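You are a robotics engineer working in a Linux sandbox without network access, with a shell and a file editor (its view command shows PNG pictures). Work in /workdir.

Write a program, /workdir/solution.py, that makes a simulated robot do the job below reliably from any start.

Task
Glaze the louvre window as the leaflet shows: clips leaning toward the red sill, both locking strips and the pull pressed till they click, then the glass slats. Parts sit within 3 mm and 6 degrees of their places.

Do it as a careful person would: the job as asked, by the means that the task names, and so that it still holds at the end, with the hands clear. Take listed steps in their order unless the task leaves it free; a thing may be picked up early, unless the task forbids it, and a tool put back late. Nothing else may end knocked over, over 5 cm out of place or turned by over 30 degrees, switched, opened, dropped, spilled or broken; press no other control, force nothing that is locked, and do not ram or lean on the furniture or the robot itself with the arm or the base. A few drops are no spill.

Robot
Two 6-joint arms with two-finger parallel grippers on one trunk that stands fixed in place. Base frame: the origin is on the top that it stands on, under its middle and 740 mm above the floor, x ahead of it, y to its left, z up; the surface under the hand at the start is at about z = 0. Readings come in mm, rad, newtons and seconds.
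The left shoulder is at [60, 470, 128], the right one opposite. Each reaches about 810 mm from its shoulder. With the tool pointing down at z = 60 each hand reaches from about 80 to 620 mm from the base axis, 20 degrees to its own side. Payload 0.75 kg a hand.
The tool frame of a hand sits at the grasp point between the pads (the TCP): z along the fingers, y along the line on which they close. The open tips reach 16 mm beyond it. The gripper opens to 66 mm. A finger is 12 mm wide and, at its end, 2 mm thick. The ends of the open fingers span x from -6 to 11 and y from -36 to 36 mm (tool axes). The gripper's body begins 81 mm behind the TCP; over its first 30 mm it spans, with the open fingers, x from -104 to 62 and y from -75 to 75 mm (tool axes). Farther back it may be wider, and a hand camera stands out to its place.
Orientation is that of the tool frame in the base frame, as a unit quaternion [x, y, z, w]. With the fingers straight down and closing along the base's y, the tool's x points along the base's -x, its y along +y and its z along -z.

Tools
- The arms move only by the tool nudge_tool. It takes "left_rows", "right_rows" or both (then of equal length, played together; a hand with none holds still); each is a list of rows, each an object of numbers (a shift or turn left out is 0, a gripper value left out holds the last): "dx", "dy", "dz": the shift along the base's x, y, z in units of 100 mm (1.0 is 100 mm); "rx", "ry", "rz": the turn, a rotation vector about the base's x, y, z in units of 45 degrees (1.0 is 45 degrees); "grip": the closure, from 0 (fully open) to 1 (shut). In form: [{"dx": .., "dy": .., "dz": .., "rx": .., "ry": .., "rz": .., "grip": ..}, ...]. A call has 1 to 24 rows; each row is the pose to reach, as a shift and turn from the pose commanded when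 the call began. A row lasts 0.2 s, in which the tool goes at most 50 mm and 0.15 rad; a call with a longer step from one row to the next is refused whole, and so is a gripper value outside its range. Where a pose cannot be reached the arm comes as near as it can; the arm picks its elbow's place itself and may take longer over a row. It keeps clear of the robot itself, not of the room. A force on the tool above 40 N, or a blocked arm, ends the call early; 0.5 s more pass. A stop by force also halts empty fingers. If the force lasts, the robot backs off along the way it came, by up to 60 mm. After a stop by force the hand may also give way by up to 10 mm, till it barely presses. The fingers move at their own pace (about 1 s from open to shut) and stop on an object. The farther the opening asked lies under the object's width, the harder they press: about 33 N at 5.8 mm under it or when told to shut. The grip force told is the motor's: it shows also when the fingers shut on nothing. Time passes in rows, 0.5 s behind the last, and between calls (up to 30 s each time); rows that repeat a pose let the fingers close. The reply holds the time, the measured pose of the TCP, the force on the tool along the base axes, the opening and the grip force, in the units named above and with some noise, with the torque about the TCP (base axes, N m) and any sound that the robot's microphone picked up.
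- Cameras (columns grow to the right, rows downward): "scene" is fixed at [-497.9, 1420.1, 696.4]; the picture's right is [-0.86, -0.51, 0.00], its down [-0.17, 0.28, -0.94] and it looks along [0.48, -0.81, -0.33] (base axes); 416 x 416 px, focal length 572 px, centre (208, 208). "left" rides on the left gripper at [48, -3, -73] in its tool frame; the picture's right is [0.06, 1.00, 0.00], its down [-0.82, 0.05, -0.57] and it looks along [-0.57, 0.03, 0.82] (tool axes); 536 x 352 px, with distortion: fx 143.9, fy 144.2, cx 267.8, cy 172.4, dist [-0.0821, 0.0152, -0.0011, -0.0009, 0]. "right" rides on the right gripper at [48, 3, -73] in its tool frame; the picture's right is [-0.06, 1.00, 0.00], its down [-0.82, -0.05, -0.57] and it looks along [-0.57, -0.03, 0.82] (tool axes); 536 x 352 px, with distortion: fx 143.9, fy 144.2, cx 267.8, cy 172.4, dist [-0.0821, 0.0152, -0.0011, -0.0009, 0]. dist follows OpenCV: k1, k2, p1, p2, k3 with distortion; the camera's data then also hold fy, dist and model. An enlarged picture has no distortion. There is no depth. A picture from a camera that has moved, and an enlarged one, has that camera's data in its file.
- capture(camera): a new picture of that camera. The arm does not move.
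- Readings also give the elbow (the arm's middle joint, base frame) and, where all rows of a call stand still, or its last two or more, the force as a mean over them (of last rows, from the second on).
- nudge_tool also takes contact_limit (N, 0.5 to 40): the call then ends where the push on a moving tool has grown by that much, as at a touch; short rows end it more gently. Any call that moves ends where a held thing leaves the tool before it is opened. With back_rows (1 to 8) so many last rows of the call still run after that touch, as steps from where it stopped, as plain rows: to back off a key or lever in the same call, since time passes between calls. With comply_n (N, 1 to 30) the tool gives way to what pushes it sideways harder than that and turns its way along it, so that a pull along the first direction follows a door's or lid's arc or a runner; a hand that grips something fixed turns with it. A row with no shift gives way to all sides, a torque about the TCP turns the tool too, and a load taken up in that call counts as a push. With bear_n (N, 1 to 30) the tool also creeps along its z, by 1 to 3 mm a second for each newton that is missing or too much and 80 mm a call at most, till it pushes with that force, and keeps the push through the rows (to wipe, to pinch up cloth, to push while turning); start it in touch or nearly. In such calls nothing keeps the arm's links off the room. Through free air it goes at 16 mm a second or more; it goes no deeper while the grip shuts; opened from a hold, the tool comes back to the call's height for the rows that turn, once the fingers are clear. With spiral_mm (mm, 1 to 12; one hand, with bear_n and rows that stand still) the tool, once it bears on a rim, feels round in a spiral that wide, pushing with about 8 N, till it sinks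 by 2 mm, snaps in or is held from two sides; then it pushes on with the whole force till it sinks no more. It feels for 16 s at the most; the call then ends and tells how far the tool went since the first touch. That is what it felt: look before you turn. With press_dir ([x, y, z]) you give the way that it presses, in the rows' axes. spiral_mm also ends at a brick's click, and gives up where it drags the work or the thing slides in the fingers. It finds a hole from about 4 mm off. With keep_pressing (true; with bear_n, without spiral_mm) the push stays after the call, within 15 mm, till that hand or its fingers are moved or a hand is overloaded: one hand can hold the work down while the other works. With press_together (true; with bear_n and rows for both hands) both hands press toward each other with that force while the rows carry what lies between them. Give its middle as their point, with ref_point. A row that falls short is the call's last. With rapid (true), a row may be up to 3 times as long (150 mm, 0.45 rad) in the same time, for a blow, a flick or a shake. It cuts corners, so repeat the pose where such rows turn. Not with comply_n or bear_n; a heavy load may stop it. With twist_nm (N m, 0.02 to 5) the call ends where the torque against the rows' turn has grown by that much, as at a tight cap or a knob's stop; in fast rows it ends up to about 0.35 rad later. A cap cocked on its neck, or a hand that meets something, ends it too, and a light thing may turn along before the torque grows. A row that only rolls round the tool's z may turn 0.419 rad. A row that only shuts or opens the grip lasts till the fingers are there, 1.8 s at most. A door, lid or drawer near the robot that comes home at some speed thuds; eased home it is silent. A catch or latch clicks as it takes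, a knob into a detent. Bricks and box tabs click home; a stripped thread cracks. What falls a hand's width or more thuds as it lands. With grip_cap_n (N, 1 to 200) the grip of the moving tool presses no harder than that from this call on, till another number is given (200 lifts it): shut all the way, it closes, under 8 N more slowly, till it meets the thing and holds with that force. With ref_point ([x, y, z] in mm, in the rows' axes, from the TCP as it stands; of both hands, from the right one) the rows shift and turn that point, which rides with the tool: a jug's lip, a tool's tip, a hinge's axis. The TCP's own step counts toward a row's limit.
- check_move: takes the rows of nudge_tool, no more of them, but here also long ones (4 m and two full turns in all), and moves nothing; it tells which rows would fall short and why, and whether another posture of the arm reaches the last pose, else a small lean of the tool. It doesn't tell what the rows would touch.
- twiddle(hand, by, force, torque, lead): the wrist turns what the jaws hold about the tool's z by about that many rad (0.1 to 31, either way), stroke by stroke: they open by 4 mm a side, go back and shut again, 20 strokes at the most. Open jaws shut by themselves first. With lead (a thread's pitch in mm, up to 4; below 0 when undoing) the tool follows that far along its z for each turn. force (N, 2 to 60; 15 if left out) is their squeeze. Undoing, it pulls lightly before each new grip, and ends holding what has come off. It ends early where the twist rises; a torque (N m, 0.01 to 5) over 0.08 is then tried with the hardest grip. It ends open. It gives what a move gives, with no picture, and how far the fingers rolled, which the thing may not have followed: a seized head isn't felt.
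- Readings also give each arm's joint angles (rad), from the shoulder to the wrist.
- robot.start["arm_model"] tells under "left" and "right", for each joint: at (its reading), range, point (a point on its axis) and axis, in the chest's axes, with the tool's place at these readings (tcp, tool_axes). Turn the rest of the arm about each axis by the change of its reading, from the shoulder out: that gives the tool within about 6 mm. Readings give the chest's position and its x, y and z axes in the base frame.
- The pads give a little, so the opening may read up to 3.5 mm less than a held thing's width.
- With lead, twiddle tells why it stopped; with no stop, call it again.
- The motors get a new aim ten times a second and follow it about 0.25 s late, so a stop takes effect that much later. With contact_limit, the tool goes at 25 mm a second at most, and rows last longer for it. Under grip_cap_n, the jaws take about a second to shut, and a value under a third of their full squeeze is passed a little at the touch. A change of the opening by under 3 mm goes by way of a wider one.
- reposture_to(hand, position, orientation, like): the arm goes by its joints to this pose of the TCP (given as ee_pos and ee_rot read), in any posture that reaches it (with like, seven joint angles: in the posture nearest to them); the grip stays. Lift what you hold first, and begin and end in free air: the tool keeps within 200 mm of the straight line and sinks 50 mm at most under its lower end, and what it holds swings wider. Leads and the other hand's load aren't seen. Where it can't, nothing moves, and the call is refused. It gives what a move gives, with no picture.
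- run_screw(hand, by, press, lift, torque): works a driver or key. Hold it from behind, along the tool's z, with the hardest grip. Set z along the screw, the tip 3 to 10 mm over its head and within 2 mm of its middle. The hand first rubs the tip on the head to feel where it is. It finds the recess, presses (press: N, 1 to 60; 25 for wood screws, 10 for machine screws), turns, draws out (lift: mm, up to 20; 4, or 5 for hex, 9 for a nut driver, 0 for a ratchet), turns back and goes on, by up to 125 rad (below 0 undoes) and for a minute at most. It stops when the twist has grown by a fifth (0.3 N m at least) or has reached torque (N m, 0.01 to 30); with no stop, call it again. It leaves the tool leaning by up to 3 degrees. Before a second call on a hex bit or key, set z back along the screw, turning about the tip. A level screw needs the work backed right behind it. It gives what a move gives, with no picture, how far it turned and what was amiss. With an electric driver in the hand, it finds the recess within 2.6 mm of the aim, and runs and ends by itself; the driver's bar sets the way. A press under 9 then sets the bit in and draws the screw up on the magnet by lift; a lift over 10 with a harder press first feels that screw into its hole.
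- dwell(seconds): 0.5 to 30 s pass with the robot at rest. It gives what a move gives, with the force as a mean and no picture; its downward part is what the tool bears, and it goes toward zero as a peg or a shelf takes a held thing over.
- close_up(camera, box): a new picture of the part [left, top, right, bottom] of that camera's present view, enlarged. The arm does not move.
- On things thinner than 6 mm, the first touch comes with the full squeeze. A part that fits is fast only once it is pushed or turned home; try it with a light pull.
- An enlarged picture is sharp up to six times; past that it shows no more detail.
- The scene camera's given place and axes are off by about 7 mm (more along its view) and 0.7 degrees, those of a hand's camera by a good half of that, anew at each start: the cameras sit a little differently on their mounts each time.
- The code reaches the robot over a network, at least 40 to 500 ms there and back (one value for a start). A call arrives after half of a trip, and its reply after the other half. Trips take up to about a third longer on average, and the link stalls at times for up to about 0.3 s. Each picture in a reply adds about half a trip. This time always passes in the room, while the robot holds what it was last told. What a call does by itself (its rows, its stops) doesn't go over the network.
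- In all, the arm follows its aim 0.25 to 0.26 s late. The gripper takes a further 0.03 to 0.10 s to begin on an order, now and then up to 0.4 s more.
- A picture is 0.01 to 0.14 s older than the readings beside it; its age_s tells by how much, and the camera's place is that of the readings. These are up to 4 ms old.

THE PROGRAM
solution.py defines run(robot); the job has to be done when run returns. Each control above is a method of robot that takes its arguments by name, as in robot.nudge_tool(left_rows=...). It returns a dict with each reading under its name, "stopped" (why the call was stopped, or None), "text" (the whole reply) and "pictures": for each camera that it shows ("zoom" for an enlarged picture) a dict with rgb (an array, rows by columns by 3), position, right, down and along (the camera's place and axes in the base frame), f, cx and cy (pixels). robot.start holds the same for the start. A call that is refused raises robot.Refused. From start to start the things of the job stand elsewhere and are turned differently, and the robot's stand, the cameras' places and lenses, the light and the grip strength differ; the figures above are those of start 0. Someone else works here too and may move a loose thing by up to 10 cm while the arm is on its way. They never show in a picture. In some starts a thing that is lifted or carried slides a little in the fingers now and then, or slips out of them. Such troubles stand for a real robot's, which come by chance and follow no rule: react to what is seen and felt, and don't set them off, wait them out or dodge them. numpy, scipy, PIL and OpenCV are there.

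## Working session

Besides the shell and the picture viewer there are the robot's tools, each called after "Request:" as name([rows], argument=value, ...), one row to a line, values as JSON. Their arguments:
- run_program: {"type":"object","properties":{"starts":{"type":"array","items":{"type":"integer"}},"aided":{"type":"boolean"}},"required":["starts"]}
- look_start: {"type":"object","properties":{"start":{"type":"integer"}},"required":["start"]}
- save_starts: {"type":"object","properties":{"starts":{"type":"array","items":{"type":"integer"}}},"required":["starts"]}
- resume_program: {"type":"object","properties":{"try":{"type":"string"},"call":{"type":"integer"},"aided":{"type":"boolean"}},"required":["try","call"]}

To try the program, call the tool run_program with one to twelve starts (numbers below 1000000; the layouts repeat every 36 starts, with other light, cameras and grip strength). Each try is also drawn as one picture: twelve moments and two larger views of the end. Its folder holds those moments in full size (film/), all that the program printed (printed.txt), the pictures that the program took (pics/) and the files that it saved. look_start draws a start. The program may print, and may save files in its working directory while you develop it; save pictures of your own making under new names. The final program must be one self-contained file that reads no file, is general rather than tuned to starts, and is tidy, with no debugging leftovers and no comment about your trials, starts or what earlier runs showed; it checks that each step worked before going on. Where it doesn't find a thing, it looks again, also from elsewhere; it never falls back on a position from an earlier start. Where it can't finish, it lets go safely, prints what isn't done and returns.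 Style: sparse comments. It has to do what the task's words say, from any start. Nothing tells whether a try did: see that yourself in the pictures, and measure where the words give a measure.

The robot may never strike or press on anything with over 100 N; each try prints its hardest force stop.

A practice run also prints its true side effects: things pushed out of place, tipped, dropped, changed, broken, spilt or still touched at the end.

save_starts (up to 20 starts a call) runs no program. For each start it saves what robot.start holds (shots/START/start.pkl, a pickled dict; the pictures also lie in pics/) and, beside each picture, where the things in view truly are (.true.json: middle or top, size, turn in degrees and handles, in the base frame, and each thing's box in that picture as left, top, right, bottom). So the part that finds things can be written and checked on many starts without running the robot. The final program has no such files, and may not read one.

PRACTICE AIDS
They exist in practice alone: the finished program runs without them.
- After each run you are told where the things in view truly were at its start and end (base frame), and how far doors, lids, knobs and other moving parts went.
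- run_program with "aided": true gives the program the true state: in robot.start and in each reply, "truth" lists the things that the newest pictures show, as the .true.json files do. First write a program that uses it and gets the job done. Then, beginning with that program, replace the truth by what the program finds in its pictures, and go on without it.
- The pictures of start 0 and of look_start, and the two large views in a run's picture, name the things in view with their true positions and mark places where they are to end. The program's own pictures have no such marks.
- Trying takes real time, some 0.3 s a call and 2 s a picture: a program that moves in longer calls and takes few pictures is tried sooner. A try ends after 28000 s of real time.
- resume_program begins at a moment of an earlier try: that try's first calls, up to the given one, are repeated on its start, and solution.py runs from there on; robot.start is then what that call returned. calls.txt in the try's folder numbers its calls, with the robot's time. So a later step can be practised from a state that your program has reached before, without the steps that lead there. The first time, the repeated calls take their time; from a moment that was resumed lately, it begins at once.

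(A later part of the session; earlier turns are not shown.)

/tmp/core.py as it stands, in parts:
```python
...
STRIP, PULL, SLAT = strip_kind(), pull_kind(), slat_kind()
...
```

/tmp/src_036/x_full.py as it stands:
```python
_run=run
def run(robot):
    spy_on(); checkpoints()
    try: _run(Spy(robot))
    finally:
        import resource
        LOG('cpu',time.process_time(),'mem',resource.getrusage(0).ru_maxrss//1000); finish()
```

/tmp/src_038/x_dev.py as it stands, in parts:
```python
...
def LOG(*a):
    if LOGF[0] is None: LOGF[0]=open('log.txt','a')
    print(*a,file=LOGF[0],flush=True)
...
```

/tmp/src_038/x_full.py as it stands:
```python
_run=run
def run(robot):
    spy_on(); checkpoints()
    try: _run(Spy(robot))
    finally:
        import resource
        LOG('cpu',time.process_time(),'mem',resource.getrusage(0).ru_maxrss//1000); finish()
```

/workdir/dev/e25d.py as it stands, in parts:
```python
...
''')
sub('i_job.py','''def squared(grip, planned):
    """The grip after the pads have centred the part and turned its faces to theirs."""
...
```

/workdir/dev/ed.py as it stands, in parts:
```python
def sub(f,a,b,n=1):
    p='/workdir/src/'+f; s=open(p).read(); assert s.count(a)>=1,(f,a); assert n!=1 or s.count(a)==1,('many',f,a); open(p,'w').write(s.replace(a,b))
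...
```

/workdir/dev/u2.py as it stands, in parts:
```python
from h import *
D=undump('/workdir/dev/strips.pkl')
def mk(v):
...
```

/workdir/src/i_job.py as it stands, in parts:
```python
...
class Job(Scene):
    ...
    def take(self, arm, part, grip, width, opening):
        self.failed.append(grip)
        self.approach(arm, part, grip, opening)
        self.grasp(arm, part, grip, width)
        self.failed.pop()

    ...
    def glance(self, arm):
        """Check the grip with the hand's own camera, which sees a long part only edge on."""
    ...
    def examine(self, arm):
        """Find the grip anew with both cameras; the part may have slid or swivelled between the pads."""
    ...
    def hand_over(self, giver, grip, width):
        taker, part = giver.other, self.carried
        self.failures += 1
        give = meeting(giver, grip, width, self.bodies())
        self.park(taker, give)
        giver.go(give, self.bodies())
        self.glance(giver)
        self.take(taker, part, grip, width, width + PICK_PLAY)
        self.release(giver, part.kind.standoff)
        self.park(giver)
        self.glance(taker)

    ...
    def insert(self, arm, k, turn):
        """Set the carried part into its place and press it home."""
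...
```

View /workdir/v/a.png

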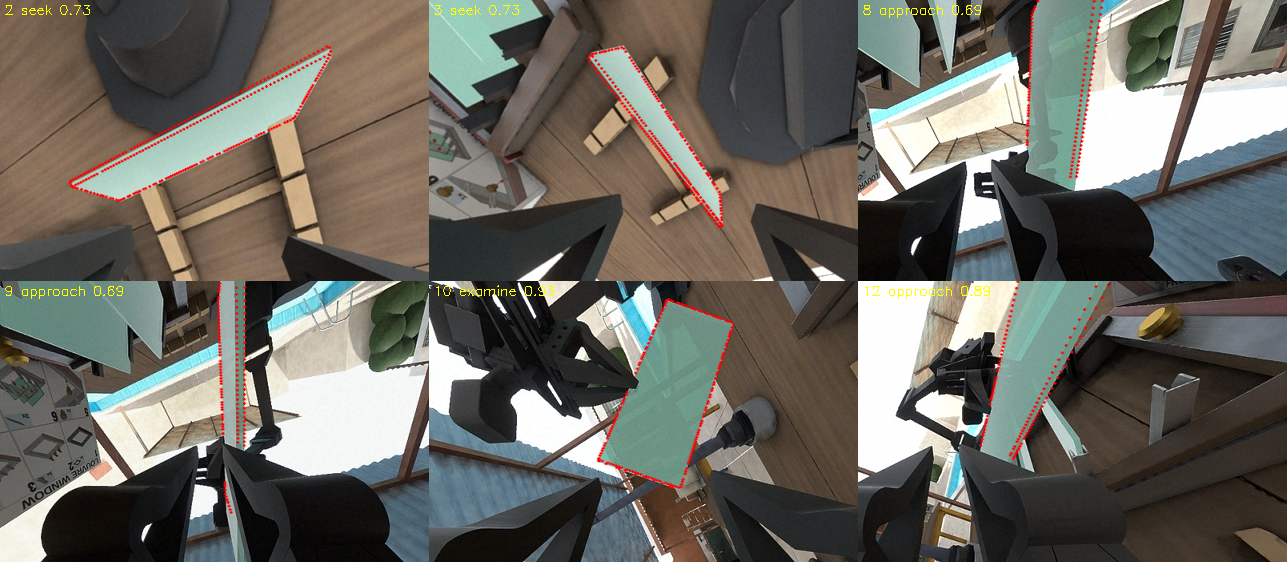

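```bash
cd /workdir; cat > /tmp/e.py <<'EOF'
import sys; sys.path.insert(0,'/workdir/dev')
from ed import *
f='i_job.py'
sub(f,"""        self.glance(giver)
        self.take(taker""","""        self.glance(giver)
        if part.kind is SLAT:  # its weight may have swivelled it
            self.examine(giver)
        self.take(taker""")
EOF
python3 /tmp/e.py; cat src/a_geo.py src/d_vision.py
```

```text
"""Glazes the louvre window: six clips, two locking strips, the pull, three slats."""
import re
from contextlib import suppress
from copy import copy
from functools import lru_cache
from itertools import product

import cv2
import numpy as np
from scipy.spatial import ConvexHull
from scipy.spatial.transform import Rotation

cv2.setNumThreads(1)
RNG = np.random.default_rng(0)
norm = np.linalg.norm


class Trouble(Exception):
    """A step did not work; it may be tried again."""


SETBACKS = (Trouble, ValueError, cv2.error)  # the last two: a view that gives nothing to reckon with


# ---------------------------------------------------------------- geometry (mm, rad)

def unit(v):
    v = np.asarray(v, float)
    return v / np.maximum(norm(v, axis=-1, keepdims=True), 1e-12)


def pose(R=np.eye(3), p=(0, 0, 0)):
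    R, p = np.asarray(R, float), np.asarray(p, float)
    T = np.zeros(np.broadcast_shapes(R.shape[:-2], p.shape[:-1]) + (4, 4))
    T[..., :3, :3], T[..., :3, 3], T[..., 3, 3] = R, p, 1
    return T


def shift(x=0, y=0, z=0):
    return pose(p=np.stack(np.broadcast_arrays(x, y, z), -1))


def spin(axis, angle):
    T = np.tile(np.eye(4), np.shape(angle) + (1, 1))
    i, j = (axis + 1) % 3, (axis + 2) % 3
    T[..., i, i] = T[..., j, j] = np.cos(angle)
    T[..., j, i] = np.sin(angle)
    T[..., i, j] = -T[..., j, i]
    return T


def rx(degrees):
    return spin(0, np.radians(degrees))


def ry(degrees):
    return spin(1, np.radians(degrees))


def rz(degrees):
    return spin(2, np.radians(degrees))


def inv(T):
    R = np.swapaxes(T[..., :3, :3], -1, -2)
    return pose(R, -(R @ T[..., :3, 3:])[..., 0])


def apply(T, points):
    points = np.asarray(points, float)
    offset = T[..., :3, 3] if points.ndim == 1 else T[..., None, :3, 3]
    return points @ np.swapaxes(T[..., :3, :3], -1, -2) + offset


def twist(x):
    x = np.array(x, float)
    R = Rotation.from_rotvec(x[..., 3:].reshape(-1, 3)).as_matrix()
    return pose(R.reshape(x.shape[:-1] + (3, 3)), x[..., :3])


def untwist(T):
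    w = Rotation.from_matrix(T[..., :3, :3].reshape(-1, 3, 3)).as_rotvec()
    return np.concatenate([T[..., :3, 3], w.reshape(T.shape[:-2] + (3,))], -1)


def adjoint(T, cov):
    """A pose's covariance, restated in the axes that T is given in."""
    R = T[:3, :3]
    A = np.block([[R, np.cross(T[:3, 3], R.T).T], [np.zeros((3, 3)), R]])
    return A @ cov @ A.T


def angle(A, B):
    trace = (A[..., :3, :3] * B[..., :3, :3]).sum((-1, -2))
    return np.degrees(np.arccos(np.clip((trace - 1) / 2, -1, 1)))


def axes_along(z):
    z = unit(z)
    x = unit(np.cross(np.where(abs(z[..., :1]) < .9, [1, 0, 0], [0, 1, 0]), z))
    return pose(np.stack([x, np.cross(z, x), z], -1))


def spread(mm, degrees):
    """Standard deviations of a pose: three shifts, three turns."""
    return np.r_[np.ones(3) * mm, np.ones(3) * np.radians(degrees)]


DOWN = ry(180)

# ---------------------------------------------------------------- arm kinematics

LINKS = np.array([(0, 0, 0), (0, 0, 0), (59.55, 0, 300), (0, 0, 200), (0, 0, 100), (0, 0, 0)])
AXES = (2, 1, 1, 2, 1, 2)
WRIST_TO_TCP = 199.8
LOWEST = np.array([-2.6, -1.3, .42, -2.95, .2, -2.97])
HIGHEST = np.array([2.6, 1.16, 2.95, 2.95, 2.12, 2.97])
MASSES = ((1, .79, (20, 0, 210)), (2, .32, (0, 0, 105)), (3, .41, (0, 0, 55)),
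          (4, .12, (0, 0, 45)), (5, .75, (-12, 0, 110)))


def shoulder(side):
    return np.array([60., 470 * side, 128])


def chain(side, q):
    """Frames of the six joints and of the tool."""
    T, frames = pose(p=shoulder(side)), []
    for k in range(6):
        joint = spin(AXES[k], q[..., k])
        joint[..., :3, 3] = LINKS[k]
        T = T @ joint
        frames.append(T)
    return np.stack(frames + [T @ shift(z=WRIST_TO_TCP)], -3)


def forward(side, q):
    return chain(side, q)[..., 6, :, :]


def inverse(side, T):
    w = T[..., :3, 3] - WRIST_TO_TCP * T[..., :3, 2] - shoulder(side)
    upper, lower, kink = np.hypot(59.55, 300), 300, np.arctan2(59.55, 300)
    bend = np.arccos(np.clip(((w * w).sum(-1) - upper ** 2 - lower ** 2) / (2 * upper * lower), -1, 1))
    q1 = np.arctan2(w[..., 1], w[..., 0])
    q2 = (np.arctan2(np.hypot(w[..., 0], w[..., 1]), w[..., 2]) - kink
          - np.arctan2(lower * np.sin(bend), upper + lower * np.cos(bend)))
    q3 = bend + kink
    M = np.swapaxes(spin(2, q1) @ spin(1, q2 + q3), -1, -2)[..., :3, :3] @ T[..., :3, :3]
    return np.stack([q1, q2, q3, np.arctan2(M[..., 1, 2], M[..., 0, 2]),
                     np.arccos(np.clip(M[..., 2, 2], -1, 1)), np.arctan2(M[..., 2, 1], -M[..., 2, 0])], -1)


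def slack(q):
    """Least distance of a posture from the joint limits."""
    return np.minimum(q - LOWEST, HIGHEST - q).min(-1)


def jacobian(side, q):
    F = chain(side, q)
    axes = np.array([F[k, :3, AXES[k]] for k in range(6)])
    return np.c_[np.cross(axes, F[6, :3, 3] - F[:6, :3, 3]), axes].T


def gravity(side, q, load=0.):
    """Torque (N m) of the arm's weight and its load about each joint."""
    F, torque = chain(side, q), np.zeros(q.shape)
    for link, mass, centre in MASSES + ((6, load, (0, 0, 35)),):
        at = apply(F[..., link, :, :], centre)
        for k in range(1, min(link, 5) + 1):
            arm, axis = at - F[..., k, :3, 3], F[..., k, :3, AXES[k]]
            torque[..., k] += 9.81e-3 * mass * (arm[..., 0] * axis[..., 1] - arm[..., 1] * axis[..., 0])
    return torque


# ---------------------------------------------------------------- pictures

def ramp(value, zero, one):
    return np.clip((value - zero) / (one - zero), 0, 1)


# Colour classes, from lightness, blueness and greenness as logarithms relative to the table.
TINTS = {
    'top': lambda light, blue, green: ramp(blue, .35, .48) * ramp(green, .05, .02) * ramp(light, -.35, -.1),
    'red': lambda light, blue, green: ramp(green, -.1, -.2),
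    'grey': lambda light, blue, green: ramp(blue, .12, .36) * ramp(green, .09, .05),
    'white': lambda light, blue, green: ramp(blue, .12, .32) * ramp(green, .09, .05) * ramp(light, -.25, .15),
    'paper': lambda light, blue, green: ramp(blue, .12, .3) * ramp(light, 1, .7),
    'wood': lambda light, blue, green: ramp(abs(blue), .14, .08),
    'pull': lambda light, blue, green: ramp(green - .3 * blue, .13, .22) * ramp(blue, 0, -.15),
    'slat': lambda light, blue, green: ramp(blue, .15, .3) * ramp(light + 10 * green, .5, .9),
    'strip': lambda light, blue, green: ramp(blue - 2 * green, 0, .16) * ramp(blue, .34, .22) * ramp(green, -.14, -.08),
    'tan': lambda light, blue, green: ramp(3 * green - blue, .06, .18) * ramp(blue, -.5, -.35) * ramp(light, -.4, .1),
    'dark': lambda light, blue, green: ramp(light, .6, -1.2),
}


def lookup(image, uv, outside=0):
    flat = uv.reshape(-1, 2).astype(np.float32)
    grid = np.resize(flat, (len(flat) // 1000 + 1, 1000, 2))
    found = cv2.remap(image, grid, None, cv2.INTER_LINEAR, borderValue=(outside,) * 4)
    return found.reshape((-1,) + image.shape[2:])[:len(flat)].reshape(uv.shape[:-1] + image.shape[2:])


class Shot:
    """An enlarged picture of a hand's camera, with the joint values at that moment."""

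    def __init__(self, arm, picture, q):
        self.arm, self.q, self.width = arm, q, arm.width
        self.rgb, self.f = picture['rgb'], float(picture['f'])
        self.centre = np.array([picture['cx'], picture['cy']]) - .5
        self.size = np.array(self.rgb.shape[1::-1])
        self.other = arm.other.q, arm.other.width
        self.cache = {}
        self.place()

    def place(self):
        self.camera = self.arm.tool(self.q) @ self.arm.mount
        self.cache.clear()

    def pixels(self, seen):
        return np.clip(self.centre + self.f * seen[..., :2] / np.maximum(seen[..., 2:], 1e-3), -2e4, 2e4)

    def project(self, points):
        return self.pixels(apply(inv(self.camera), points))

    def rays(self, uv):
        uv = (np.asarray(uv, float) - self.centre) / self.f
        return unit(np.concatenate([uv, np.ones_like(uv[..., :1])], -1)) @ self.camera[:3, :3].T

    def on_plane(self, uv, z):
        rays = self.rays(uv)
        return self.camera[:3, 3] + rays * (z - self.camera[2, 3]) / np.minimum(rays[..., 2:], -1e-3)

    def silhouette(self, bodies, grow=0):
        mask = np.zeros(self.size[::-1], np.uint8)
        for solid, T in bodies:
            T = inv(self.camera) @ T
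            for piece in solid.pieces:
                seen = apply(T, piece)
                front, back = seen[seen[:, 2] > 10], seen[seen[:, 2] <= 10]
                if len(front):
                    cuts = front + (back[:, None] - front) * ((front[:, 2] - 10) / (front[:, 2] - back[:, None, 2]))[..., None]
                    uv = self.pixels(np.r_[front, cuts.reshape(-1, 3)])
                    cv2.fillConvexPoly(mask, cv2.convexHull(np.int32(uv * 8)), 1, shift=3)
        return cv2.dilate(mask, np.ones((2 * grow + 1,) * 2, np.uint8)) > 0

    def free(self):
        """1 where the camera's own hand is not in the way."""
        if 'free' not in self.cache:
            hand = hand_solid(round(self.width)), self.camera @ inv(self.arm.mount)
            self.cache['free'] = np.float32(~self.silhouette([hand], 2))
        return self.cache['free']

    def other_hand(self):
        return hand_solid(round(self.other[1])), self.arm.other.tool(self.other[0])

    def robot(self):
        """Where the arms, their feet and the camera's pole show."""
        if 'robot' not in self.cache:
            mask = np.uint8(self.silhouette([self.other_hand()] + STANDS, 2))
            for arm, q, last in ((self.arm, self.q, 9), (self.arm.other, self.other[0], None)):
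                centres, radii = arm.balls(q)
                for centre, radius in zip(apply(inv(self.camera), centres[:last]), radii):
                    if centre[2] > radius:
                        uv = self.pixels(centre + radius * SPHERE)
                        cv2.fillConvexPoly(mask, cv2.convexHull(np.int32(uv)), 1)
            self.cache['robot'] = mask > 0
        return self.cache['robot']

    def smooth(self):
        if 'smooth' not in self.cache:
            self.cache['smooth'] = cv2.GaussianBlur(np.float32(self.rgb), (0, 0), .8)
        return self.cache['smooth']

    def tint(self, name):
        if name not in self.cache:
            r, g, b = cv2.split(np.log(self.smooth() + 3) - np.float32(np.log(self.arm.table + 3)))
            self.cache[name] = np.uint8(255 * TINTS[name](g, b - r, g - (r + b) / 2))
        return self.cache[name] / np.float32(255)


def table_colour(shots):
    pixels = np.concatenate([shot.smooth()[:200:3, ::3].reshape(-1, 3) for shot in shots]) + 3
    tone = np.log(pixels)
    chroma = np.c_[tone[:, 0] - tone[:, 2], 3 * tone[:, 1] - 1.5 * (tone[:, 0] + tone[:, 2])]
    keep = (abs(chroma[:, 0] - .42) < .22) & (abs(pixels[:, 1] - 95) < 60)
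    for reach in (.15, .1, .07):
        middle = np.median(chroma[keep], 0)
        keep = (norm(chroma - middle, axis=1) < reach) & (abs(pixels[:, 1] - 95) < 60)
    red, green = middle[0] / 2, middle[1] / 3
    return np.median(pixels[keep, 1]) * np.exp([red - green, 0, -red - green]) - 3


# ---------------------------------------------------------------- fitting shapes to edges

def edge_samples(solid, T, shot, camera, bodies, outer):
    """Edge points of the solid that the shot shows, their pixels and the edge normals there."""
    eye = apply(inv(T), camera[:3, 3])
    facing = [((eye - solid.at) * n).sum(1) > 0 for n in solid.normals]
    rim = facing[0] != facing[1]
    k = np.flatnonzero(rim if outer else rim | (facing[0] & solid.sharp))
    view = inv(camera) @ T
    seen = apply(view, solid.at[k])
    uv, outward = shot.pixels(seen), unit(solid.normals[0] + solid.normals[1])[k]
    along = unit(shot.pixels(apply(view, solid.at[k] + .1 * solid.tangent[k])) - uv)
    normal = along[:, ::-1] * (1, -1)
    normal *= np.where(((shot.pixels(apply(view, solid.at[k] + .1 * outward)) - uv) * normal).sum(1) < 0, -1, 1)[:, None]
    keep = np.flatnonzero((lookup(shot.free(), uv) > .99) & (seen[:, 2] > 15))
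    keep = keep[~solid.hides(solid.at[k[keep]] + .25 * outward[keep], eye)]
    cell = np.c_[uv[keep] // 4, np.arctan2(*normal[keep].T) // 1.6 + 4] @ [1e4, 10, 1]
    keep = keep[np.unique(cell, return_index=True)[1]]
    if outer:
        beyond = solid.at[k[keep]] + 1.5 * outward[keep]
        keep = keep[~solid.hides(beyond + 400 * unit(beyond - eye), eye)]
    for other, at in bodies + [shot.other_hand()]:
        keep = keep[~other.hides(apply(inv(at) @ T, solid.at[k[keep]] + .3 * outward[keep]), apply(inv(at), camera[:3, 3]))]
    return seen[keep], uv[keep], normal[keep]


def edge_peaks(shot, uv, normal, span, tint):
    """Offsets along each normal of the strongest edges, and their strengths."""
    step = max(.5, span / 20)
    offsets = np.arange(-span - 3 * step, span + 3.1 * step, step)
    line = uv[:, None] + offsets[:, None] * normal[:, None]
    side = (normal[:, ::-1] * (1, -1))[:, None] * max(1.3, step)
    image = shot.tint(tint) if tint else shot.smooth()
    profile = (lookup(image, line - side) + lookup(image, line) + lookup(image, line + side)) / 3
    drop = profile[:, :-4] + profile[:, 1:-3] - profile[:, 3:-1] - profile[:, 4:]
    if tint:
        strength = drop / 1.2
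    else:
        strength = norm(drop, axis=2) / (profile[:, 2:-2].mean(2) + 30) * 1.4
    free = lookup(shot.free(), line) > .99
    a, b, c = strength[:, :-2], strength[:, 1:-1], strength[:, 2:]
    peak = np.where((b >= a) & (b > c) & free[:, :-6] & free[:, 6:], b, 0).clip(0)
    place = offsets[3:-3] + step * .5 * (a - c) / np.minimum(a - 2 * b + c, -1e-6)
    best = np.argsort(-peak, 1)[:, :4]
    peak = np.take_along_axis(peak, best, 1)
    return np.where(peak > 0, np.take_along_axis(place, best, 1), 0), peak ** 2 / (peak ** 2 + .3 ** 2)


def fit(solid, T, shots, prior, pivot=None, loose=None, tint=None, bodies=(), starts=40):
    """Fit a solid's pose to the edges in the shots.

    prior holds the deviations (or the covariance) of the pose in the axes of pivot; loose those of
    the cameras. Returns the pose, its quality and its covariance. The quality is the share of the edges
    that were found, and less if those that fix some one direction were not.
    """
    pivot = T @ shift(*solid.middle) if pivot is None else pivot
    n = 6 + (0 if loose is None else 6 * len(shots))
    cov = np.diag(np.resize(np.ones(6) if loose is None else loose, n) ** 2)
    cov[:6, :6] = np.diag(prior ** 2) if prior.ndim == 1 else prior
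    stiff, root, x, scale = np.linalg.inv(cov), np.linalg.cholesky(cov), np.zeros(n), 1.
    coarse, fine = bool(tint), 0
    while fine < 2:
        moved = pivot @ twist(x[:6])
        rows = []
        for i, shot in enumerate(shots):
            camera = shot.camera if loose is None else shot.camera @ twist(x[6 + 6 * i:][:6])
            seen, uv, normal = edge_samples(solid, moved @ inv(pivot) @ T, shot, camera, list(bodies), coarse)
            slope = np.c_[normal, -(normal * seen[:, :2]).sum(1) / seen[:, 2]] * shot.f / seen[:, 2:]
            view = inv(moved) @ camera
            J, local = np.zeros((len(uv), n)), slope @ view[:3, :3].T
            J[:, :6] = np.c_[slope @ (camera[:3, :3].T @ pivot[:3, :3]), np.cross(apply(view, seen), local)]
            if loose is not None:
                J[:, 6 + 6 * i:12 + 6 * i] = -np.c_[slope, np.cross(seen, slope)]
            rows.append((shot, uv, normal, J))
        J = np.concatenate([row[3] for row in rows])
        if len(J) < 12:
            return T, 0., cov[:6, :6]
        reach = 2.5 * scale * np.percentile(norm(J @ root, axis=1), 80)
        span = float(np.clip(reach, 3, 60))
        peaks = [edge_peaks(shot, uv, normal, span, tint if coarse else None) for shot, uv, normal, _ in rows if len(uv)]
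        place, strength = (np.concatenate(p).astype(np.float32) for p in zip(*peaks))
        k = slice(None, None, 1 + len(J) // 300 if span > 3 else 1)
        J, place, strength = J[k], place[k], strength[k]
        steps = RNG.normal(size=(starts if span > 3 else 1, n)) @ root.T * scale * span / max(reach, 3)
        steps[0] = 0
        products = (J[:, :, None] * J[:, None]).reshape(len(J), -1)
        for sigma in np.geomspace(span / 3.5, max(.55, span / 14), 7):
            miss = place - np.float32(steps @ J.T)[..., None]
            vote = strength * np.exp(np.maximum(miss * miss * np.float32(-.5 / sigma ** 2), -30))
            total = vote.sum(2)
            weight = .3 / (total + .3) / sigma ** 2
            info = ((total * weight) @ products).reshape(-1, n, n) + stiff
            score = .3 * np.log(total + .3).sum(1) - .5 * ((x + steps) @ stiff * (x + steps)).sum(1)
            pull = ((vote * miss).sum(2) * weight) @ J - (x + steps) @ stiff
            steps = steps + np.linalg.solve(info, pull[..., None])[..., 0]
        best = score.argmax()
        x = x + steps[best]
        fine += span == 3 and not coarse
        scale *= .35
        coarse = coarse and span > 16
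    miss = place - (J @ steps[best])[:, None]
    found, ways = ((abs(miss) < 1) & (strength > .12)).any(1), unit(J[:, :3])
    shares = np.linalg.eigvals(np.linalg.solve(*(ways.T * weight @ ways + 2 * np.eye(3) for weight in (1, found))))
    quality = min(found.mean(), shares.real.min() + .2)
    return pivot @ twist(x[:6]) @ inv(pivot) @ T, quality, np.linalg.inv((info[best] - stiff) / 4 + stiff)[:6, :6]


# ---------------------------------------------------------------- maps of the table

class Chart:
    """A level grid over the table, filled from shots wherever no known body is in the way."""

    def __init__(self, shots, cell, bodies=(), robot=True):
        self.shots, self.cell, self.levels = shots, cell, {}
        self.xy = np.stack(np.meshgrid(np.arange(-60., 780, cell), np.arange(-700., 660, cell)), -1)
        self.masks = [np.uint8(shot.free() * ~shot.silhouette(bodies, 2) * ~(shot.robot() & robot)) for shot in shots]

    def of(self, tint, z):
        """A colour class at this height; steep views count most."""
        if z not in self.levels:
            points = np.float32(np.dstack([self.xy, np.full(self.xy.shape[:2], z)]))
            self.levels = {z: []}
            for shot, mask in zip(self.shots, self.masks):
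                uv = np.float32(shot.project(points.reshape(-1, 3)).reshape(self.xy.shape))
                steep = np.float32(unit(shot.camera[:3, 3] - points)[..., 2])
                self.levels[z].append((uv, lookup(mask, uv) * steep ** 4 * (steep > .42)))
        total = sum(lookup(shot.tint(tint), uv) * weight for shot, (uv, weight) in zip(self.shots, self.levels[z]))
        return total / (sum(weight for _, weight in self.levels[z]) + 1e-3)

    def match(self, layers, reach, yaws, allowed=1):
        """Best score and pose for (image, pattern) layers; a pattern is a function of x and y."""
        n = int(reach / self.cell)
        x, y = np.meshgrid(*[np.arange(-n, n + 1) * self.cell] * 2)
        results = []
        for a in np.radians(yaws):
            u, v = x * np.cos(a) + y * np.sin(a), y * np.cos(a) - x * np.sin(a)
            scores = allowed * sum(cv2.filter2D(np.float32(image), -1, np.float32(pattern(u, v)),
                                                borderType=cv2.BORDER_CONSTANT) for image, pattern in layers)
            results.append((scores.max(), shift(*self.xy.reshape(-1, 2)[scores.argmax()]) @ spin(2, a)))
        return max(results, key=lambda result: result[0])

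    def spot(self, image, solid, allowed, ring=12):
        """Best score and pose for the solid's plan, filled in the image and with nothing round it."""
        def pattern(x, y):
            gap = np.min([np.maximum(abs(x - (a + A) / 2) - (A - a) / 2, abs(y - (b + B) / 2) - (B - b) / 2)
                          for (a, b, _), (A, B, _) in ((piece.min(0), piece.max(0)) for piece in solid.pieces)], 0)
            return share(gap < 0) - share(abs(gap - 3 - ring / 2) < ring / 2)

        return self.match([(image, pattern)], solid.radius + ring + 6, np.arange(0, 180, 400 / solid.radius), allowed)

    def within(self, reach, point):
        return norm(self.xy - point[:2], axis=2) < reach

    def table(self, margin):
        """1 within the table's outline, less a margin."""
        wood = cv2.morphologyEx(np.uint8(self.of('wood', 0) > .5), cv2.MORPH_OPEN, np.ones((7, 7), np.uint8))
        inside = np.zeros_like(wood)
        if wood.any():
            cv2.fillConvexPoly(inside, cv2.convexHull(cv2.findNonZero(wood)), 1)
        return cv2.erode(inside, np.ones((2 * int(margin / self.cell) + 1,) * 2, np.uint8))


def share(mask):
    return mask / max(mask.sum(), 1)


def spot_frame(shots, yaws=np.arange(0, 360, 6)):
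    """Score and rough pose of the frame, from its grey top and its red sill."""
    def top(x, y):
        edge = np.maximum(abs(x) - 134, abs(y - 6) - 129)
        return share(abs(edge) < 13) - .5 * share(abs(edge - 38) < 10) - .5 * share(abs(edge + 45) < 20)

    def sill(x, y):
        return .8 * share((abs(x) < 150) & (abs(y + 142) < 10))

    chart = Chart(shots, 6)
    return chart.match([(cv2.GaussianBlur(chart.of(tint, FRAME_TOP), (0, 0), 1), pattern)
                        for tint, pattern in (('top', top), ('red', sill))], 250, yaws)


def find_mount(arm, shots):
    """Where the camera truly sits, from the outline of the open fingers."""
    tip = [(x, y, 16) for x in (-1.5, 8.4) for y in (0, .8)]
    cuts = [[(x, y, z) for x in (-1.5 - .351 * (16 - z), 8.4 + .212 * (16 - z))
             for y in (.094 * (16 - z), .8 + .402 * (16 - z))] for z in (-18, -40)]
    pieces = [(np.array(p) + (0, shots[0].width / 2, 0)) * (1, s, 1) for p in (tip + cuts[0], cuts[0] + cuts[1])
              for s in (-1, 1)]
    fingers = Solid(pieces, 1.5)
    near = fingers.at[:, 2] > -17
    fingers.at, fingers.tangent, fingers.sharp = fingers.at[near], fingers.tangent[near], np.zeros(near.sum(), bool)
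    fingers.normals = [n[near] for n in fingers.normals]
    mean = copy(shots[0])
    mean.rgb = np.exp(np.mean([np.log(shot.rgb + 20.) for shot in shots], 0)) - 20
    mean.camera = shift(z=-2000) @ arm.given_mount
    mean.cache = {'free': np.ones(mean.size[::-1], np.float32)}
    T, quality, _ = fit(fingers, shift(z=-2000), [mean], spread((5, 4, 6), .15), mean.camera, tint='dark', starts=200)
    return inv(T) @ mean.camera, quality
```

```bash
cd /workdir; cat > mk.sh <<'EOF'
#!/bin/bash
cd /workdir
export LC_ALL=C
if [ -z "$1" ]; then cat src/[a-w]*_*.py | grep -vE '^\s*(LOG\(|self\.last = )' > solution.py; else cat src/[a-w]*_*.py src/x_dev.py src/$1 > solution.py; fi
python3 -m py_compile solution.py && wc -l solution.py
EOF
./mk.sh; grep -nE 'LOG|keep\(|PICS|D6|nameof|print\(|open\(' solution.py; python3 -m pyflakes solution.py 2>&1 | head; awk 'length>125' solution.py | wc -l; cp solution.py /tmp/clean_043.py
rm -rf /tmp/src_044; cp -r src /tmp/src_044; ./mk.sh x_full.py
```

```text
2212 solution.py
2200:                print(trouble)
2209:        print('The window is glazed.' if job.locked else 'All parts are in, but not every click was heard.')
2211:        print(f'Stopped: {trouble}. Not fitted:', ', '.join(kind.name for kind, _ in PLACES[done:]))
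python3.13: No module named pyflakes
6
2336 solution.py
```

Request:
run_program(starts=[221,223,206,191,192,195,198,199,200,207])

```text
start 221: the program ran to its end; ended at 1026 s after 527 calls; force stops 0; side effects: none; picture: runs/044_start221/film.png
truly, at the start (base frame, mm): louvre window frame middle [370.0, 151.0, 20.0], turned 87.0 degrees; slat clip middle [494.0, -189.0, 13.0], turned -6.0 degrees; slat clip middle [466.0, -242.0, 13.0], turned -155.0 degrees; slat clip middle [141.0, -245.0, 11.0], turned -38.0 degrees; slat clip middle [65.0, -322.0, 11.0], turned -87.0 degrees; slat clip middle [128.0, -128.0, 11.0], turned 33.0 degrees; slat clip middle [205.0, -253.0, 14.0], turned -50.0 degrees; glass slat middle [205.0, 465.0, 51.0], turned -90.0 degrees; glass slat middle [265.0, 465.0, 51.0], turned -90.0 degrees; glass slat middle [325.0, 465.0, 51.0], turned -90.0 degrees; locking strip middle [305.0, -58.0, 16.0], turned -90.0 degrees; locking strip middle [400.0, -108.0, 16.0], turned -88.0 degrees; brass pull middle [340.0, -356.0, 18.0], turned 57.0 degrees; leaflet middle [641.0, 159.0, 133.0], turned -89.0 degrees
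truly, at the end (base frame, mm): louvre window frame middle [370.0, 151.0, 20.0], turned 87.0 degrees; slat clip middle [428.0, 29.0, 52.0], turned 87.0 degrees; slat clip middle [278.0, 37.0, 52.0], turned 87.0 degrees; slat clip middle [353.0, 33.0, 52.0], turned 87.0 degrees; slat clip middle [292.0, 275.0, 52.0], turned 87.0 degrees; slat clip middle [442.0, 266.0, 52.0], turned 87.0 degrees; slat clip middle [367.0, 270.0, 52.0], turned 87.0 degrees; glass slat middle [442.0, 147.0, 63.0], turned 87.0 degrees; glass slat middle [367.0, 151.0, 63.0], turned -93.0 degrees; glass slat middle [293.0, 156.0, 63.0], turned -93.0 degrees; locking strip middle [356.0, 18.0, 42.0], turned -93.0 degrees; locking strip middle [372.0, 285.0, 42.0], turned -93.0 degrees; brass pull middle [493.0, 144.0, 49.0], turned 176.0 degrees
The window is glazed.

start 223: the program ran to its end; ended at 1084 s after 516 calls; force stops 0; side effects: none; picture: runs/044_start223/film.png
truly, at the start (base frame, mm): louvre window frame middle [385.0, 2.0, 20.0], turned -95.0 degrees; slat clip middle [161.0, -342.0, 11.0], turned -118.0 degrees; slat clip middle [45.0, -89.0, 11.0], turned -152.0 degrees; slat clip middle [485.0, -394.0, 11.0], turned -154.0 degrees; slat clip middle [428.0, -509.0, 11.0], turned 91.0 degrees; slat clip middle [261.0, -462.0, 13.0], turned 103.0 degrees; slat clip middle [525.0, -302.0, 11.0], turned -133.0 degrees; glass slat middle [255.0, 315.0, 51.0], turned -90.0 degrees; glass slat middle [315.0, 315.0, 51.0], turned -90.0 degrees; glass slat middle [375.0, 315.0, 51.0], turned -90.0 degrees; locking strip middle [355.0, -208.0, 16.0], turned -90.0 degrees; locking strip middle [253.0, -279.0, 16.0], turned -93.0 degrees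; brass pull middle [334.0, -451.0, 18.0], turned 102.0 degrees; leaflet middle [676.0, -65.0, 133.0], turned -85.0 degrees
truly, at the end (base frame, mm): louvre window frame middle [384.0, 0.0, 20.0], turned -95.0 degrees; slat clip middle [480.0, 111.0, 52.0], turned -95.0 degrees; slat clip middle [406.0, 118.0, 52.0], turned -95.0 degrees; slat clip middle [331.0, 124.0, 52.0], turned -95.0 degrees; slat clip middle [309.0, -112.0, 52.0], turned -95.0 degrees; slat clip middle [458.0, -126.0, 52.0], turned -95.0 degrees; slat clip middle [383.0, -119.0, 52.0], turned -95.0 degrees; glass slat middle [312.0, 6.0, 63.0], turned 85.0 degrees; glass slat middle [462.0, -7.0, 63.0], turned 85.0 degrees; glass slat middle [387.0, 0.0, 63.0], turned 85.0 degrees; locking strip middle [403.0, 133.0, 42.0], turned 85.0 degrees; locking strip middle [378.0, -134.0, 42.0], turned 84.0 degrees; brass pull middle [262.0, 12.0, 49.0], turned 94.0 degrees
The window is glazed.

start 206: the program ran to its end; ended at 1136 s after 590 calls; force stops 2, the hardest at 40 N; side effects: none; picture: runs/044_start206/film.png
truly, at the start (base frame, mm): louvre window frame middle [374.0, 106.0, 20.0], turned 170.0 degrees; slat clip middle [353.0, -382.0, 11.0], turned -45.0 degrees; slat clip middle [540.0, -169.0, 11.0], turned -107.0 degrees; slat clip middle [88.0, -166.0, 11.0], turned 178.0 degrees; slat clip middle [289.0, -420.0, 11.0], turned 67.0 degrees; slat clip middle [465.0, -322.0, 11.0], turned 163.0 degrees; slat clip middle [609.0, -317.0, 11.0], turned 97.0 degrees; glass slat middle [255.0, 415.0, 51.0], turned -90.0 degrees; glass slat middle [315.0, 415.0, 51.0], turned -90.0 degrees; glass slat middle [375.0, 415.0, 51.0], turned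 -90.0 degrees; locking strip middle [355.0, -108.0, 16.0], turned -90.0 degrees; locking strip middle [355.0, -162.0, 16.0], turned -90.0 degrees; brass pull middle [480.0, -259.0, 18.0], turned -172.0 degrees; leaflet middle [689.0, 154.0, 133.0], turned -90.0 degrees
truly, at the end (base frame, mm): louvre window frame middle [375.0, 108.0, 20.0], turned 170.0 degrees; slat clip middle [504.0, 150.0, 52.0], turned 170.0 degrees; slat clip middle [477.0, 3.0, 52.0], turned 170.0 degrees; slat clip middle [491.0, 76.0, 52.0], turned 170.0 degrees; slat clip middle [257.0, 119.0, 52.0], turned 170.0 degrees; slat clip middle [270.0, 193.0, 52.0], turned 170.0 degrees; slat clip middle [243.0, 45.0, 52.0], turned 170.0 degrees; glass slat middle [362.0, 31.0, 63.0], turned 170.0 degrees; glass slat middle [388.0, 179.0, 63.0], turned 170.0 degrees; glass slat middle [375.0, 105.0, 63.0], turned 170.0 degrees; locking strip middle [243.0, 126.0, 42.0], turned -10.0 degrees; locking strip middle [506.0, 78.0, 42.0], turned -10.0 degrees; brass pull middle [398.0, 229.0, 49.0], turned -82.0 degrees
The window is glazed.

start 191: the program ran to its end; ended at 1334 s after 617 calls; force stops 0; side effects: none; picture: runs/044_start191/film.png
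truly, at the start (base frame, mm): louvre window frame middle [396.0, -88.0, 20.0], turned -89.0 degrees; slat clip middle [338.0, -573.0, 13.0], turned -39.0 degrees; slat clip middle [370.0, -455.0, 14.0], turned -90.0 degrees; slat clip middle [535.0, -298.0, 11.0], turned 169.0 degrees; slat clip middle [311.0, -402.0, 12.0], turned 122.0 degrees; slat clip middle [47.0, -244.0, 11.0], turned -114.0 degrees; slat clip middle [115.0, -601.0, 11.0], turned -90.0 degrees; glass slat middle [255.0, 215.0, 51.0], turned -90.0 degrees; glass slat middle [315.0, 215.0, 51.0], turned -90.0 degrees; glass slat middle [375.0, 215.0, 51.0], turned -90.0 degrees; locking strip middle [355.0, -308.0, 16.0], turned -90.0 degrees; locking strip middle [355.0, -362.0, 16.0], turned -90.0 degrees; brass pull middle [628.0, -380.0, 18.0], turned -161.0 degrees
truly, at the end (base frame, mm): louvre window frame middle [396.0, -88.0, 20.0], turned -89.0 degrees; slat clip middle [479.0, 32.0, 52.0], turned -90.0 degrees; slat clip middle [404.0, 31.0, 52.0], turned -89.0 degrees; slat clip middle [329.0, 30.0, 52.0], turned -90.0 degrees; slat clip middle [407.0, -207.0, 52.0], turned -89.0 degrees; slat clip middle [332.0, -207.0, 52.0], turned -89.0 degrees; slat clip middle [482.0, -206.0, 52.0], turned -89.0 degrees; glass slat middle [398.0, -88.0, 63.0], turned -89.0 degrees; glass slat middle [323.0, -89.0, 63.0], turned 91.0 degrees; glass slat middle [473.0, -87.0, 63.0], turned -89.0 degrees; locking strip middle [400.0, 46.0, 42.0], turned 91.0 degrees; locking strip middle [403.0, -222.0, 42.0], turned -90.0 degrees; brass pull middle [273.0, -89.0, 49.0], turned -9.0 degrees
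The window is glazed.

start 192: the program ran to its end; ended at 1289 s after 636 calls; force stops 1, the hardest at 42 N; side effects: none; picture: runs/044_start192/film.png
truly, at the start (base frame, mm): louvre window frame middle [347.0, 85.0, 20.0], turned 0.0 degrees; slat clip middle [314.0, -387.0, 11.0], turned 173.0 degrees; slat clip middle [381.0, -433.0, 11.0], turned -31.0 degrees; slat clip middle [617.0, -123.0, 11.0], turned 126.0 degrees; slat clip middle [143.0, -202.0, 11.0], turned 64.0 degrees; slat clip middle [351.0, -294.0, 16.0], turned -48.0 degrees; slat clip middle [553.0, -272.0, 11.0], turned 120.0 degrees; glass slat middle [255.0, 415.0, 51.0], turned -90.0 degrees; glass slat middle [315.0, 415.0, 51.0], turned -90.0 degrees; glass slat middle [375.0, 415.0, 51.0], turned -90.0 degrees; locking strip middle [261.0, -97.0, 16.0], turned -92.0 degrees; locking strip middle [361.0, -206.0, 14.0], turned 81.0 degrees; brass pull middle [145.0, -342.0, 18.0], turned -152.0 degrees; leaflet middle [673.0, 204.0, 133.0], turned -84.0 degrees
truly, at the end (base frame, mm): louvre window frame middle [347.0, 85.0, 20.0], turned 0.0 degrees; slat clip middle [229.0, 94.0, 52.0], turned 0.0 degrees; slat clip middle [229.0, 19.0, 52.0], turned 0.0 degrees; slat clip middle [228.0, 169.0, 52.0], turned 0.0 degrees; slat clip middle [467.0, 20.0, 52.0], turned 0.0 degrees; slat clip middle [466.0, 170.0, 52.0], turned 0.0 degrees; slat clip middle [466.0, 95.0, 52.0], turned 0.0 degrees; glass slat middle [348.0, 12.0, 63.0], turned -180.0 degrees; glass slat middle [348.0, 87.0, 63.0], turned 0.0 degrees; glass slat middle [347.0, 162.0, 63.0], turned 0.0 degrees; locking strip middle [213.0, 90.0, 42.0], turned -180.0 degrees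; locking strip middle [481.0, 91.0, 42.0], turned -180.0 degrees; brass pull middle [347.0, -38.0, 49.0], turned -106.0 degrees
The window is glazed.

start 195: the program ran to its end; ended at 1133 s after 567 calls; force stops 0; side effects: none; picture: runs/044_start195/film.png
truly, at the start (base frame, mm): louvre window frame middle [289.0, 124.0, 20.0], turned -90.0 degrees; slat clip middle [562.0, -62.0, 11.0], turned 119.0 degrees; slat clip middle [86.0, -179.0, 11.0], turned -55.0 degrees; slat clip middle [486.0, -352.0, 11.0], turned -91.0 degrees; slat clip middle [44.0, -324.0, 11.0], turned -35.0 degrees; slat clip middle [464.0, -400.0, 11.0], turned -114.0 degrees; slat clip middle [212.0, -379.0, 11.0], turned -114.0 degrees; glass slat middle [255.0, 415.0, 51.0], turned -90.0 degrees; glass slat middle [315.0, 415.0, 51.0], turned -90.0 degrees; glass slat middle [375.0, 415.0, 51.0], turned -90.0 degrees; locking strip middle [311.0, -54.0, 10.0], turned 95.0 degrees; locking strip middle [355.0, -162.0, 16.0], turned -90.0 degrees; brass pull middle [536.0, -268.0, 18.0], turned -115.0 degrees; leaflet middle [640.0, 202.0, 133.0], turned -86.0 degrees
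truly, at the end (base frame, mm): louvre window frame middle [293.0, 117.0, 20.0], turned -91.0 degrees; slat clip middle [380.0, 233.0, 52.0], turned -91.0 degrees; slat clip middle [231.0, 237.0, 52.0], turned -91.0 degrees; slat clip middle [305.0, 235.0, 52.0], turned -91.0 degrees; slat clip middle [300.0, -3.0, 52.0], turned -91.0 degrees; slat clip middle [225.0, -1.0, 52.0], turned -90.0 degrees; slat clip middle [375.0, -4.0, 52.0], turned -91.0 degrees; glass slat middle [221.0, 117.0, 63.0], turned 89.0 degrees; glass slat middle [295.0, 116.0, 63.0], turned 89.0 degrees; glass slat middle [370.0, 115.0, 63.0], turned -91.0 degrees; locking strip middle [296.0, -18.0, 42.0], turned 89.0 degrees; locking strip middle [302.0, 250.0, 42.0], turned 89.0 degrees; brass pull middle [170.0, 119.0, 49.0], turned 38.0 degrees
The window is glazed.

start 198: the program ran to its end; ended at 1340 s after 575 calls; force stops 0; side effects: none; picture: runs/044_start198/film.png
truly, at the start (base frame, mm): louvre window frame middle [264.0, 139.0, 20.0], turned 5.0 degrees; slat clip middle [64.0, -162.0, 11.0], turned -120.0 degrees; slat clip middle [567.0, -190.0, 11.0], turned 103.0 degrees; slat clip middle [166.0, -353.0, 11.0], turned -95.0 degrees; slat clip middle [418.0, -302.0, 11.0], turned -23.0 degrees; slat clip middle [140.0, -283.0, 12.0], turned 129.0 degrees; slat clip middle [347.0, -314.0, 13.0], turned 75.0 degrees; glass slat middle [205.0, 465.0, 51.0], turned -90.0 degrees; glass slat middle [265.0, 465.0, 51.0], turned -90.0 degrees; glass slat middle [325.0, 465.0, 51.0], turned -90.0 degrees; locking strip middle [305.0, -58.0, 16.0], turned -90.0 degrees; locking strip middle [305.0, -112.0, 16.0], turned -90.0 degrees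; brass pull middle [508.0, -109.0, 18.0], turned 71.0 degrees; leaflet middle [624.0, 221.0, 133.0], turned -96.0 degrees
truly, at the end (base frame, mm): louvre window frame middle [263.0, 140.0, 20.0], turned 5.0 degrees; slat clip middle [150.0, 65.0, 52.0], turned 4.0 degrees; slat clip middle [144.0, 140.0, 52.0], turned 5.0 degrees; slat clip middle [138.0, 215.0, 52.0], turned 5.0 degrees; slat clip middle [381.0, 160.0, 52.0], turned 5.0 degrees; slat clip middle [387.0, 86.0, 52.0], turned 5.0 degrees; slat clip middle [375.0, 235.0, 52.0], turned 5.0 degrees; glass slat middle [269.0, 68.0, 63.0], turned 5.0 degrees; glass slat middle [263.0, 143.0, 63.0], turned 5.0 degrees; glass slat middle [257.0, 218.0, 63.0], turned 5.0 degrees; locking strip middle [129.0, 135.0, 42.0], turned 5.0 degrees; locking strip middle [396.0, 158.0, 42.0], turned -175.0 degrees; brass pull middle [274.0, 18.0, 49.0], turned 12.0 degrees
The window is glazed.

start 199: the program ran to its end; ended at 1522 s after 616 calls; force stops 0; side effects: none; picture: runs/044_start199/film.png
truly, at the start (base frame, mm): louvre window frame middle [320.0, 172.0, 20.0], turned -88.0 degrees; slat clip middle [444.0, -226.0, 11.0], turned 9.0 degrees; slat clip middle [136.0, 29.0, 11.0], turned 94.0 degrees; slat clip middle [519.0, -266.0, 11.0], turned 8.0 degrees; slat clip middle [189.0, -42.0, 11.0], turned 158.0 degrees; slat clip middle [559.0, -143.0, 11.0], turned -158.0 degrees; slat clip middle [329.0, -397.0, 11.0], turned -73.0 degrees; glass slat middle [255.0, 465.0, 51.0], turned -90.0 degrees; glass slat middle [315.0, 465.0, 51.0], turned -90.0 degrees; glass slat middle [375.0, 465.0, 51.0], turned -90.0 degrees; locking strip middle [145.0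, -312.0, 10.0], turned 72.0 degrees; locking strip middle [355.0, -112.0, 16.0], turned -90.0 degrees; brass pull middle [222.0, -213.0, 13.0], turned 134.0 degrees; leaflet middle [613.0, 141.0, 133.0], turned -95.0 degrees
truly, at the end (base frame, mm): louvre window frame middle [322.0, 171.0, 20.0], turned -88.0 degrees; slat clip middle [328.0, 290.0, 52.0], turned -88.0 degrees; slat clip middle [253.0, 287.0, 52.0], turned -87.0 degrees; slat clip middle [403.0, 293.0, 52.0], turned -88.0 degrees; slat clip middle [262.0, 49.0, 52.0], turned -88.0 degrees; slat clip middle [412.0, 55.0, 52.0], turned -88.0 degrees; slat clip middle [337.0, 52.0, 52.0], turned -88.0 degrees; glass slat middle [250.0, 167.0, 63.0], turned 92.0 degrees; glass slat middle [325.0, 171.0, 63.0], turned 92.0 degrees; glass slat middle [400.0, 174.0, 63.0], turned 92.0 degrees; locking strip middle [333.0, 37.0, 42.0], turned -88.0 degrees; locking strip middle [323.0, 305.0, 42.0], turned 92.0 degrees; brass pull middle [199.0, 166.0, 49.0], turned -8.0 degrees
The window is glazed.

start 200: the program ran to its end; ended at 995 s after 423 calls; force stops 0; side effects: louvre strip1 is still touched; picture: runs/044_start200/film.png
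truly, at the start (base frame, mm): louvre window frame middle [399.0, 92.0, 20.0], turned -89.0 degrees; slat clip middle [392.0, -173.0, 13.0], turned 69.0 degrees; slat clip middle [490.0, -308.0, 11.0], turned -7.0 degrees; slat clip middle [315.0, -381.0, 11.0], turned -108.0 degrees; slat clip middle [569.0, -401.0, 11.0], turned 37.0 degrees; slat clip middle [551.0, -263.0, 11.0], turned 3.0 degrees; slat clip middle [164.0, -309.0, 11.0], turned -136.0 degrees; glass slat middle [255.0, 415.0, 51.0], turned -90.0 degrees; glass slat middle [315.0, 415.0, 51.0], turned -90.0 degrees; glass slat middle [375.0, 415.0, 51.0], turned -90.0 degrees; locking strip middle [355.0, -108.0, 16.0], turned -90.0 degrees; locking strip middle [151.0, 173.0, 10.0], turned -150.0 degrees; brass pull middle [542.0, -169.0, 18.0], turned 28.0 degrees; leaflet middle [679.0, 81.0, 133.0], turned -90.0 degrees
truly, at the end (base frame, mm): louvre window frame middle [401.0, 91.0, 20.0], turned -90.0 degrees; slat clip middle [486.0, 210.0, 52.0], turned -90.0 degrees; slat clip middle [336.0, 209.0, 52.0], turned -90.0 degrees; slat clip middle [411.0, 209.0, 52.0], turned -90.0 degrees; slat clip middle [412.0, -27.0, 52.0], turned -90.0 degrees; slat clip middle [487.0, -27.0, 52.0], turned -90.0 degrees; slat clip middle [337.0, -28.0, 52.0], turned -90.0 degrees; glass slat middle [255.0, 415.0, 51.0], turned -90.0 degrees; glass slat middle [315.0, 415.0, 51.0], turned -90.0 degrees; glass slat middle [375.0, 415.0, 51.0], turned -90.0 degrees; locking strip middle [272.0, 495.0, 322.0], turned 5.0 degrees; locking strip middle [151.0, 173.0, 9.0], turned -148.0 degrees; brass pull middle [542.0, -169.0, 18.0], turned 28.0 degrees
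Stopped: the strip is not made out in the hand. Not fitted: strip, strip, pull, slat, slat, slat
there is no room to lay the strip down

start 207: the program ran to its end; ended at 1148 s after 543 calls; force stops 0; side effects: none; picture: runs/044_start207/film.png
truly, at the start (base frame, mm): louvre window frame middle [353.0, 87.0, 20.0], turned -92.0 degrees; slat clip middle [425.0, -422.0, 11.0], turned 33.0 degrees; slat clip middle [541.0, -232.0, 11.0], turned -158.0 degrees; slat clip middle [495.0, -360.0, 11.0], turned -26.0 degrees; slat clip middle [225.0, -409.0, 11.0], turned -27.0 degrees; slat clip middle [38.0, -249.0, 11.0], turned -47.0 degrees; slat clip middle [278.0, -265.0, 14.0], turned -25.0 degrees; glass slat middle [255.0, 415.0, 51.0], turned -90.0 degrees; glass slat middle [315.0, 415.0, 51.0], turned -90.0 degrees; glass slat middle [375.0, 415.0, 51.0], turned -90.0 degrees; locking strip middle [355.0, -108.0, 16.0], turned -90.0 degrees; locking strip middle [355.0, -162.0, 16.0], turned -90.0 degrees; brass pull middle [395.0, -298.0, 21.0], turned -142.0 degrees; leaflet middle [665.0, 21.0, 133.0], turned -99.0 degrees
truly, at the end (base frame, mm): louvre window frame middle [354.0, 87.0, 20.0], turned -92.0 degrees; slat clip middle [367.0, 205.0, 52.0], turned -92.0 degrees; slat clip middle [442.0, 203.0, 52.0], turned -92.0 degrees; slat clip middle [292.0, 207.0, 52.0], turned -92.0 degrees; slat clip middle [436.0, -35.0, 52.0], turned -92.0 degrees; slat clip middle [361.0, -33.0, 52.0], turned -91.0 degrees; slat clip middle [286.0, -30.0, 52.0], turned -92.0 degrees; glass slat middle [282.0, 89.0, 63.0], turned 88.0 degrees; glass slat middle [357.0, 86.0, 63.0], turned 88.0 degrees; glass slat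 middle [432.0, 85.0, 63.0], turned 88.0 degrees; locking strip middle [356.0, -47.0, 42.0], turned 88.0 degrees; locking strip middle [364.0, 220.0, 42.0], turned 88.0 degrees; brass pull middle [231.0, 90.0, 49.0], turned -71.0 degrees
The window is glazed.
```

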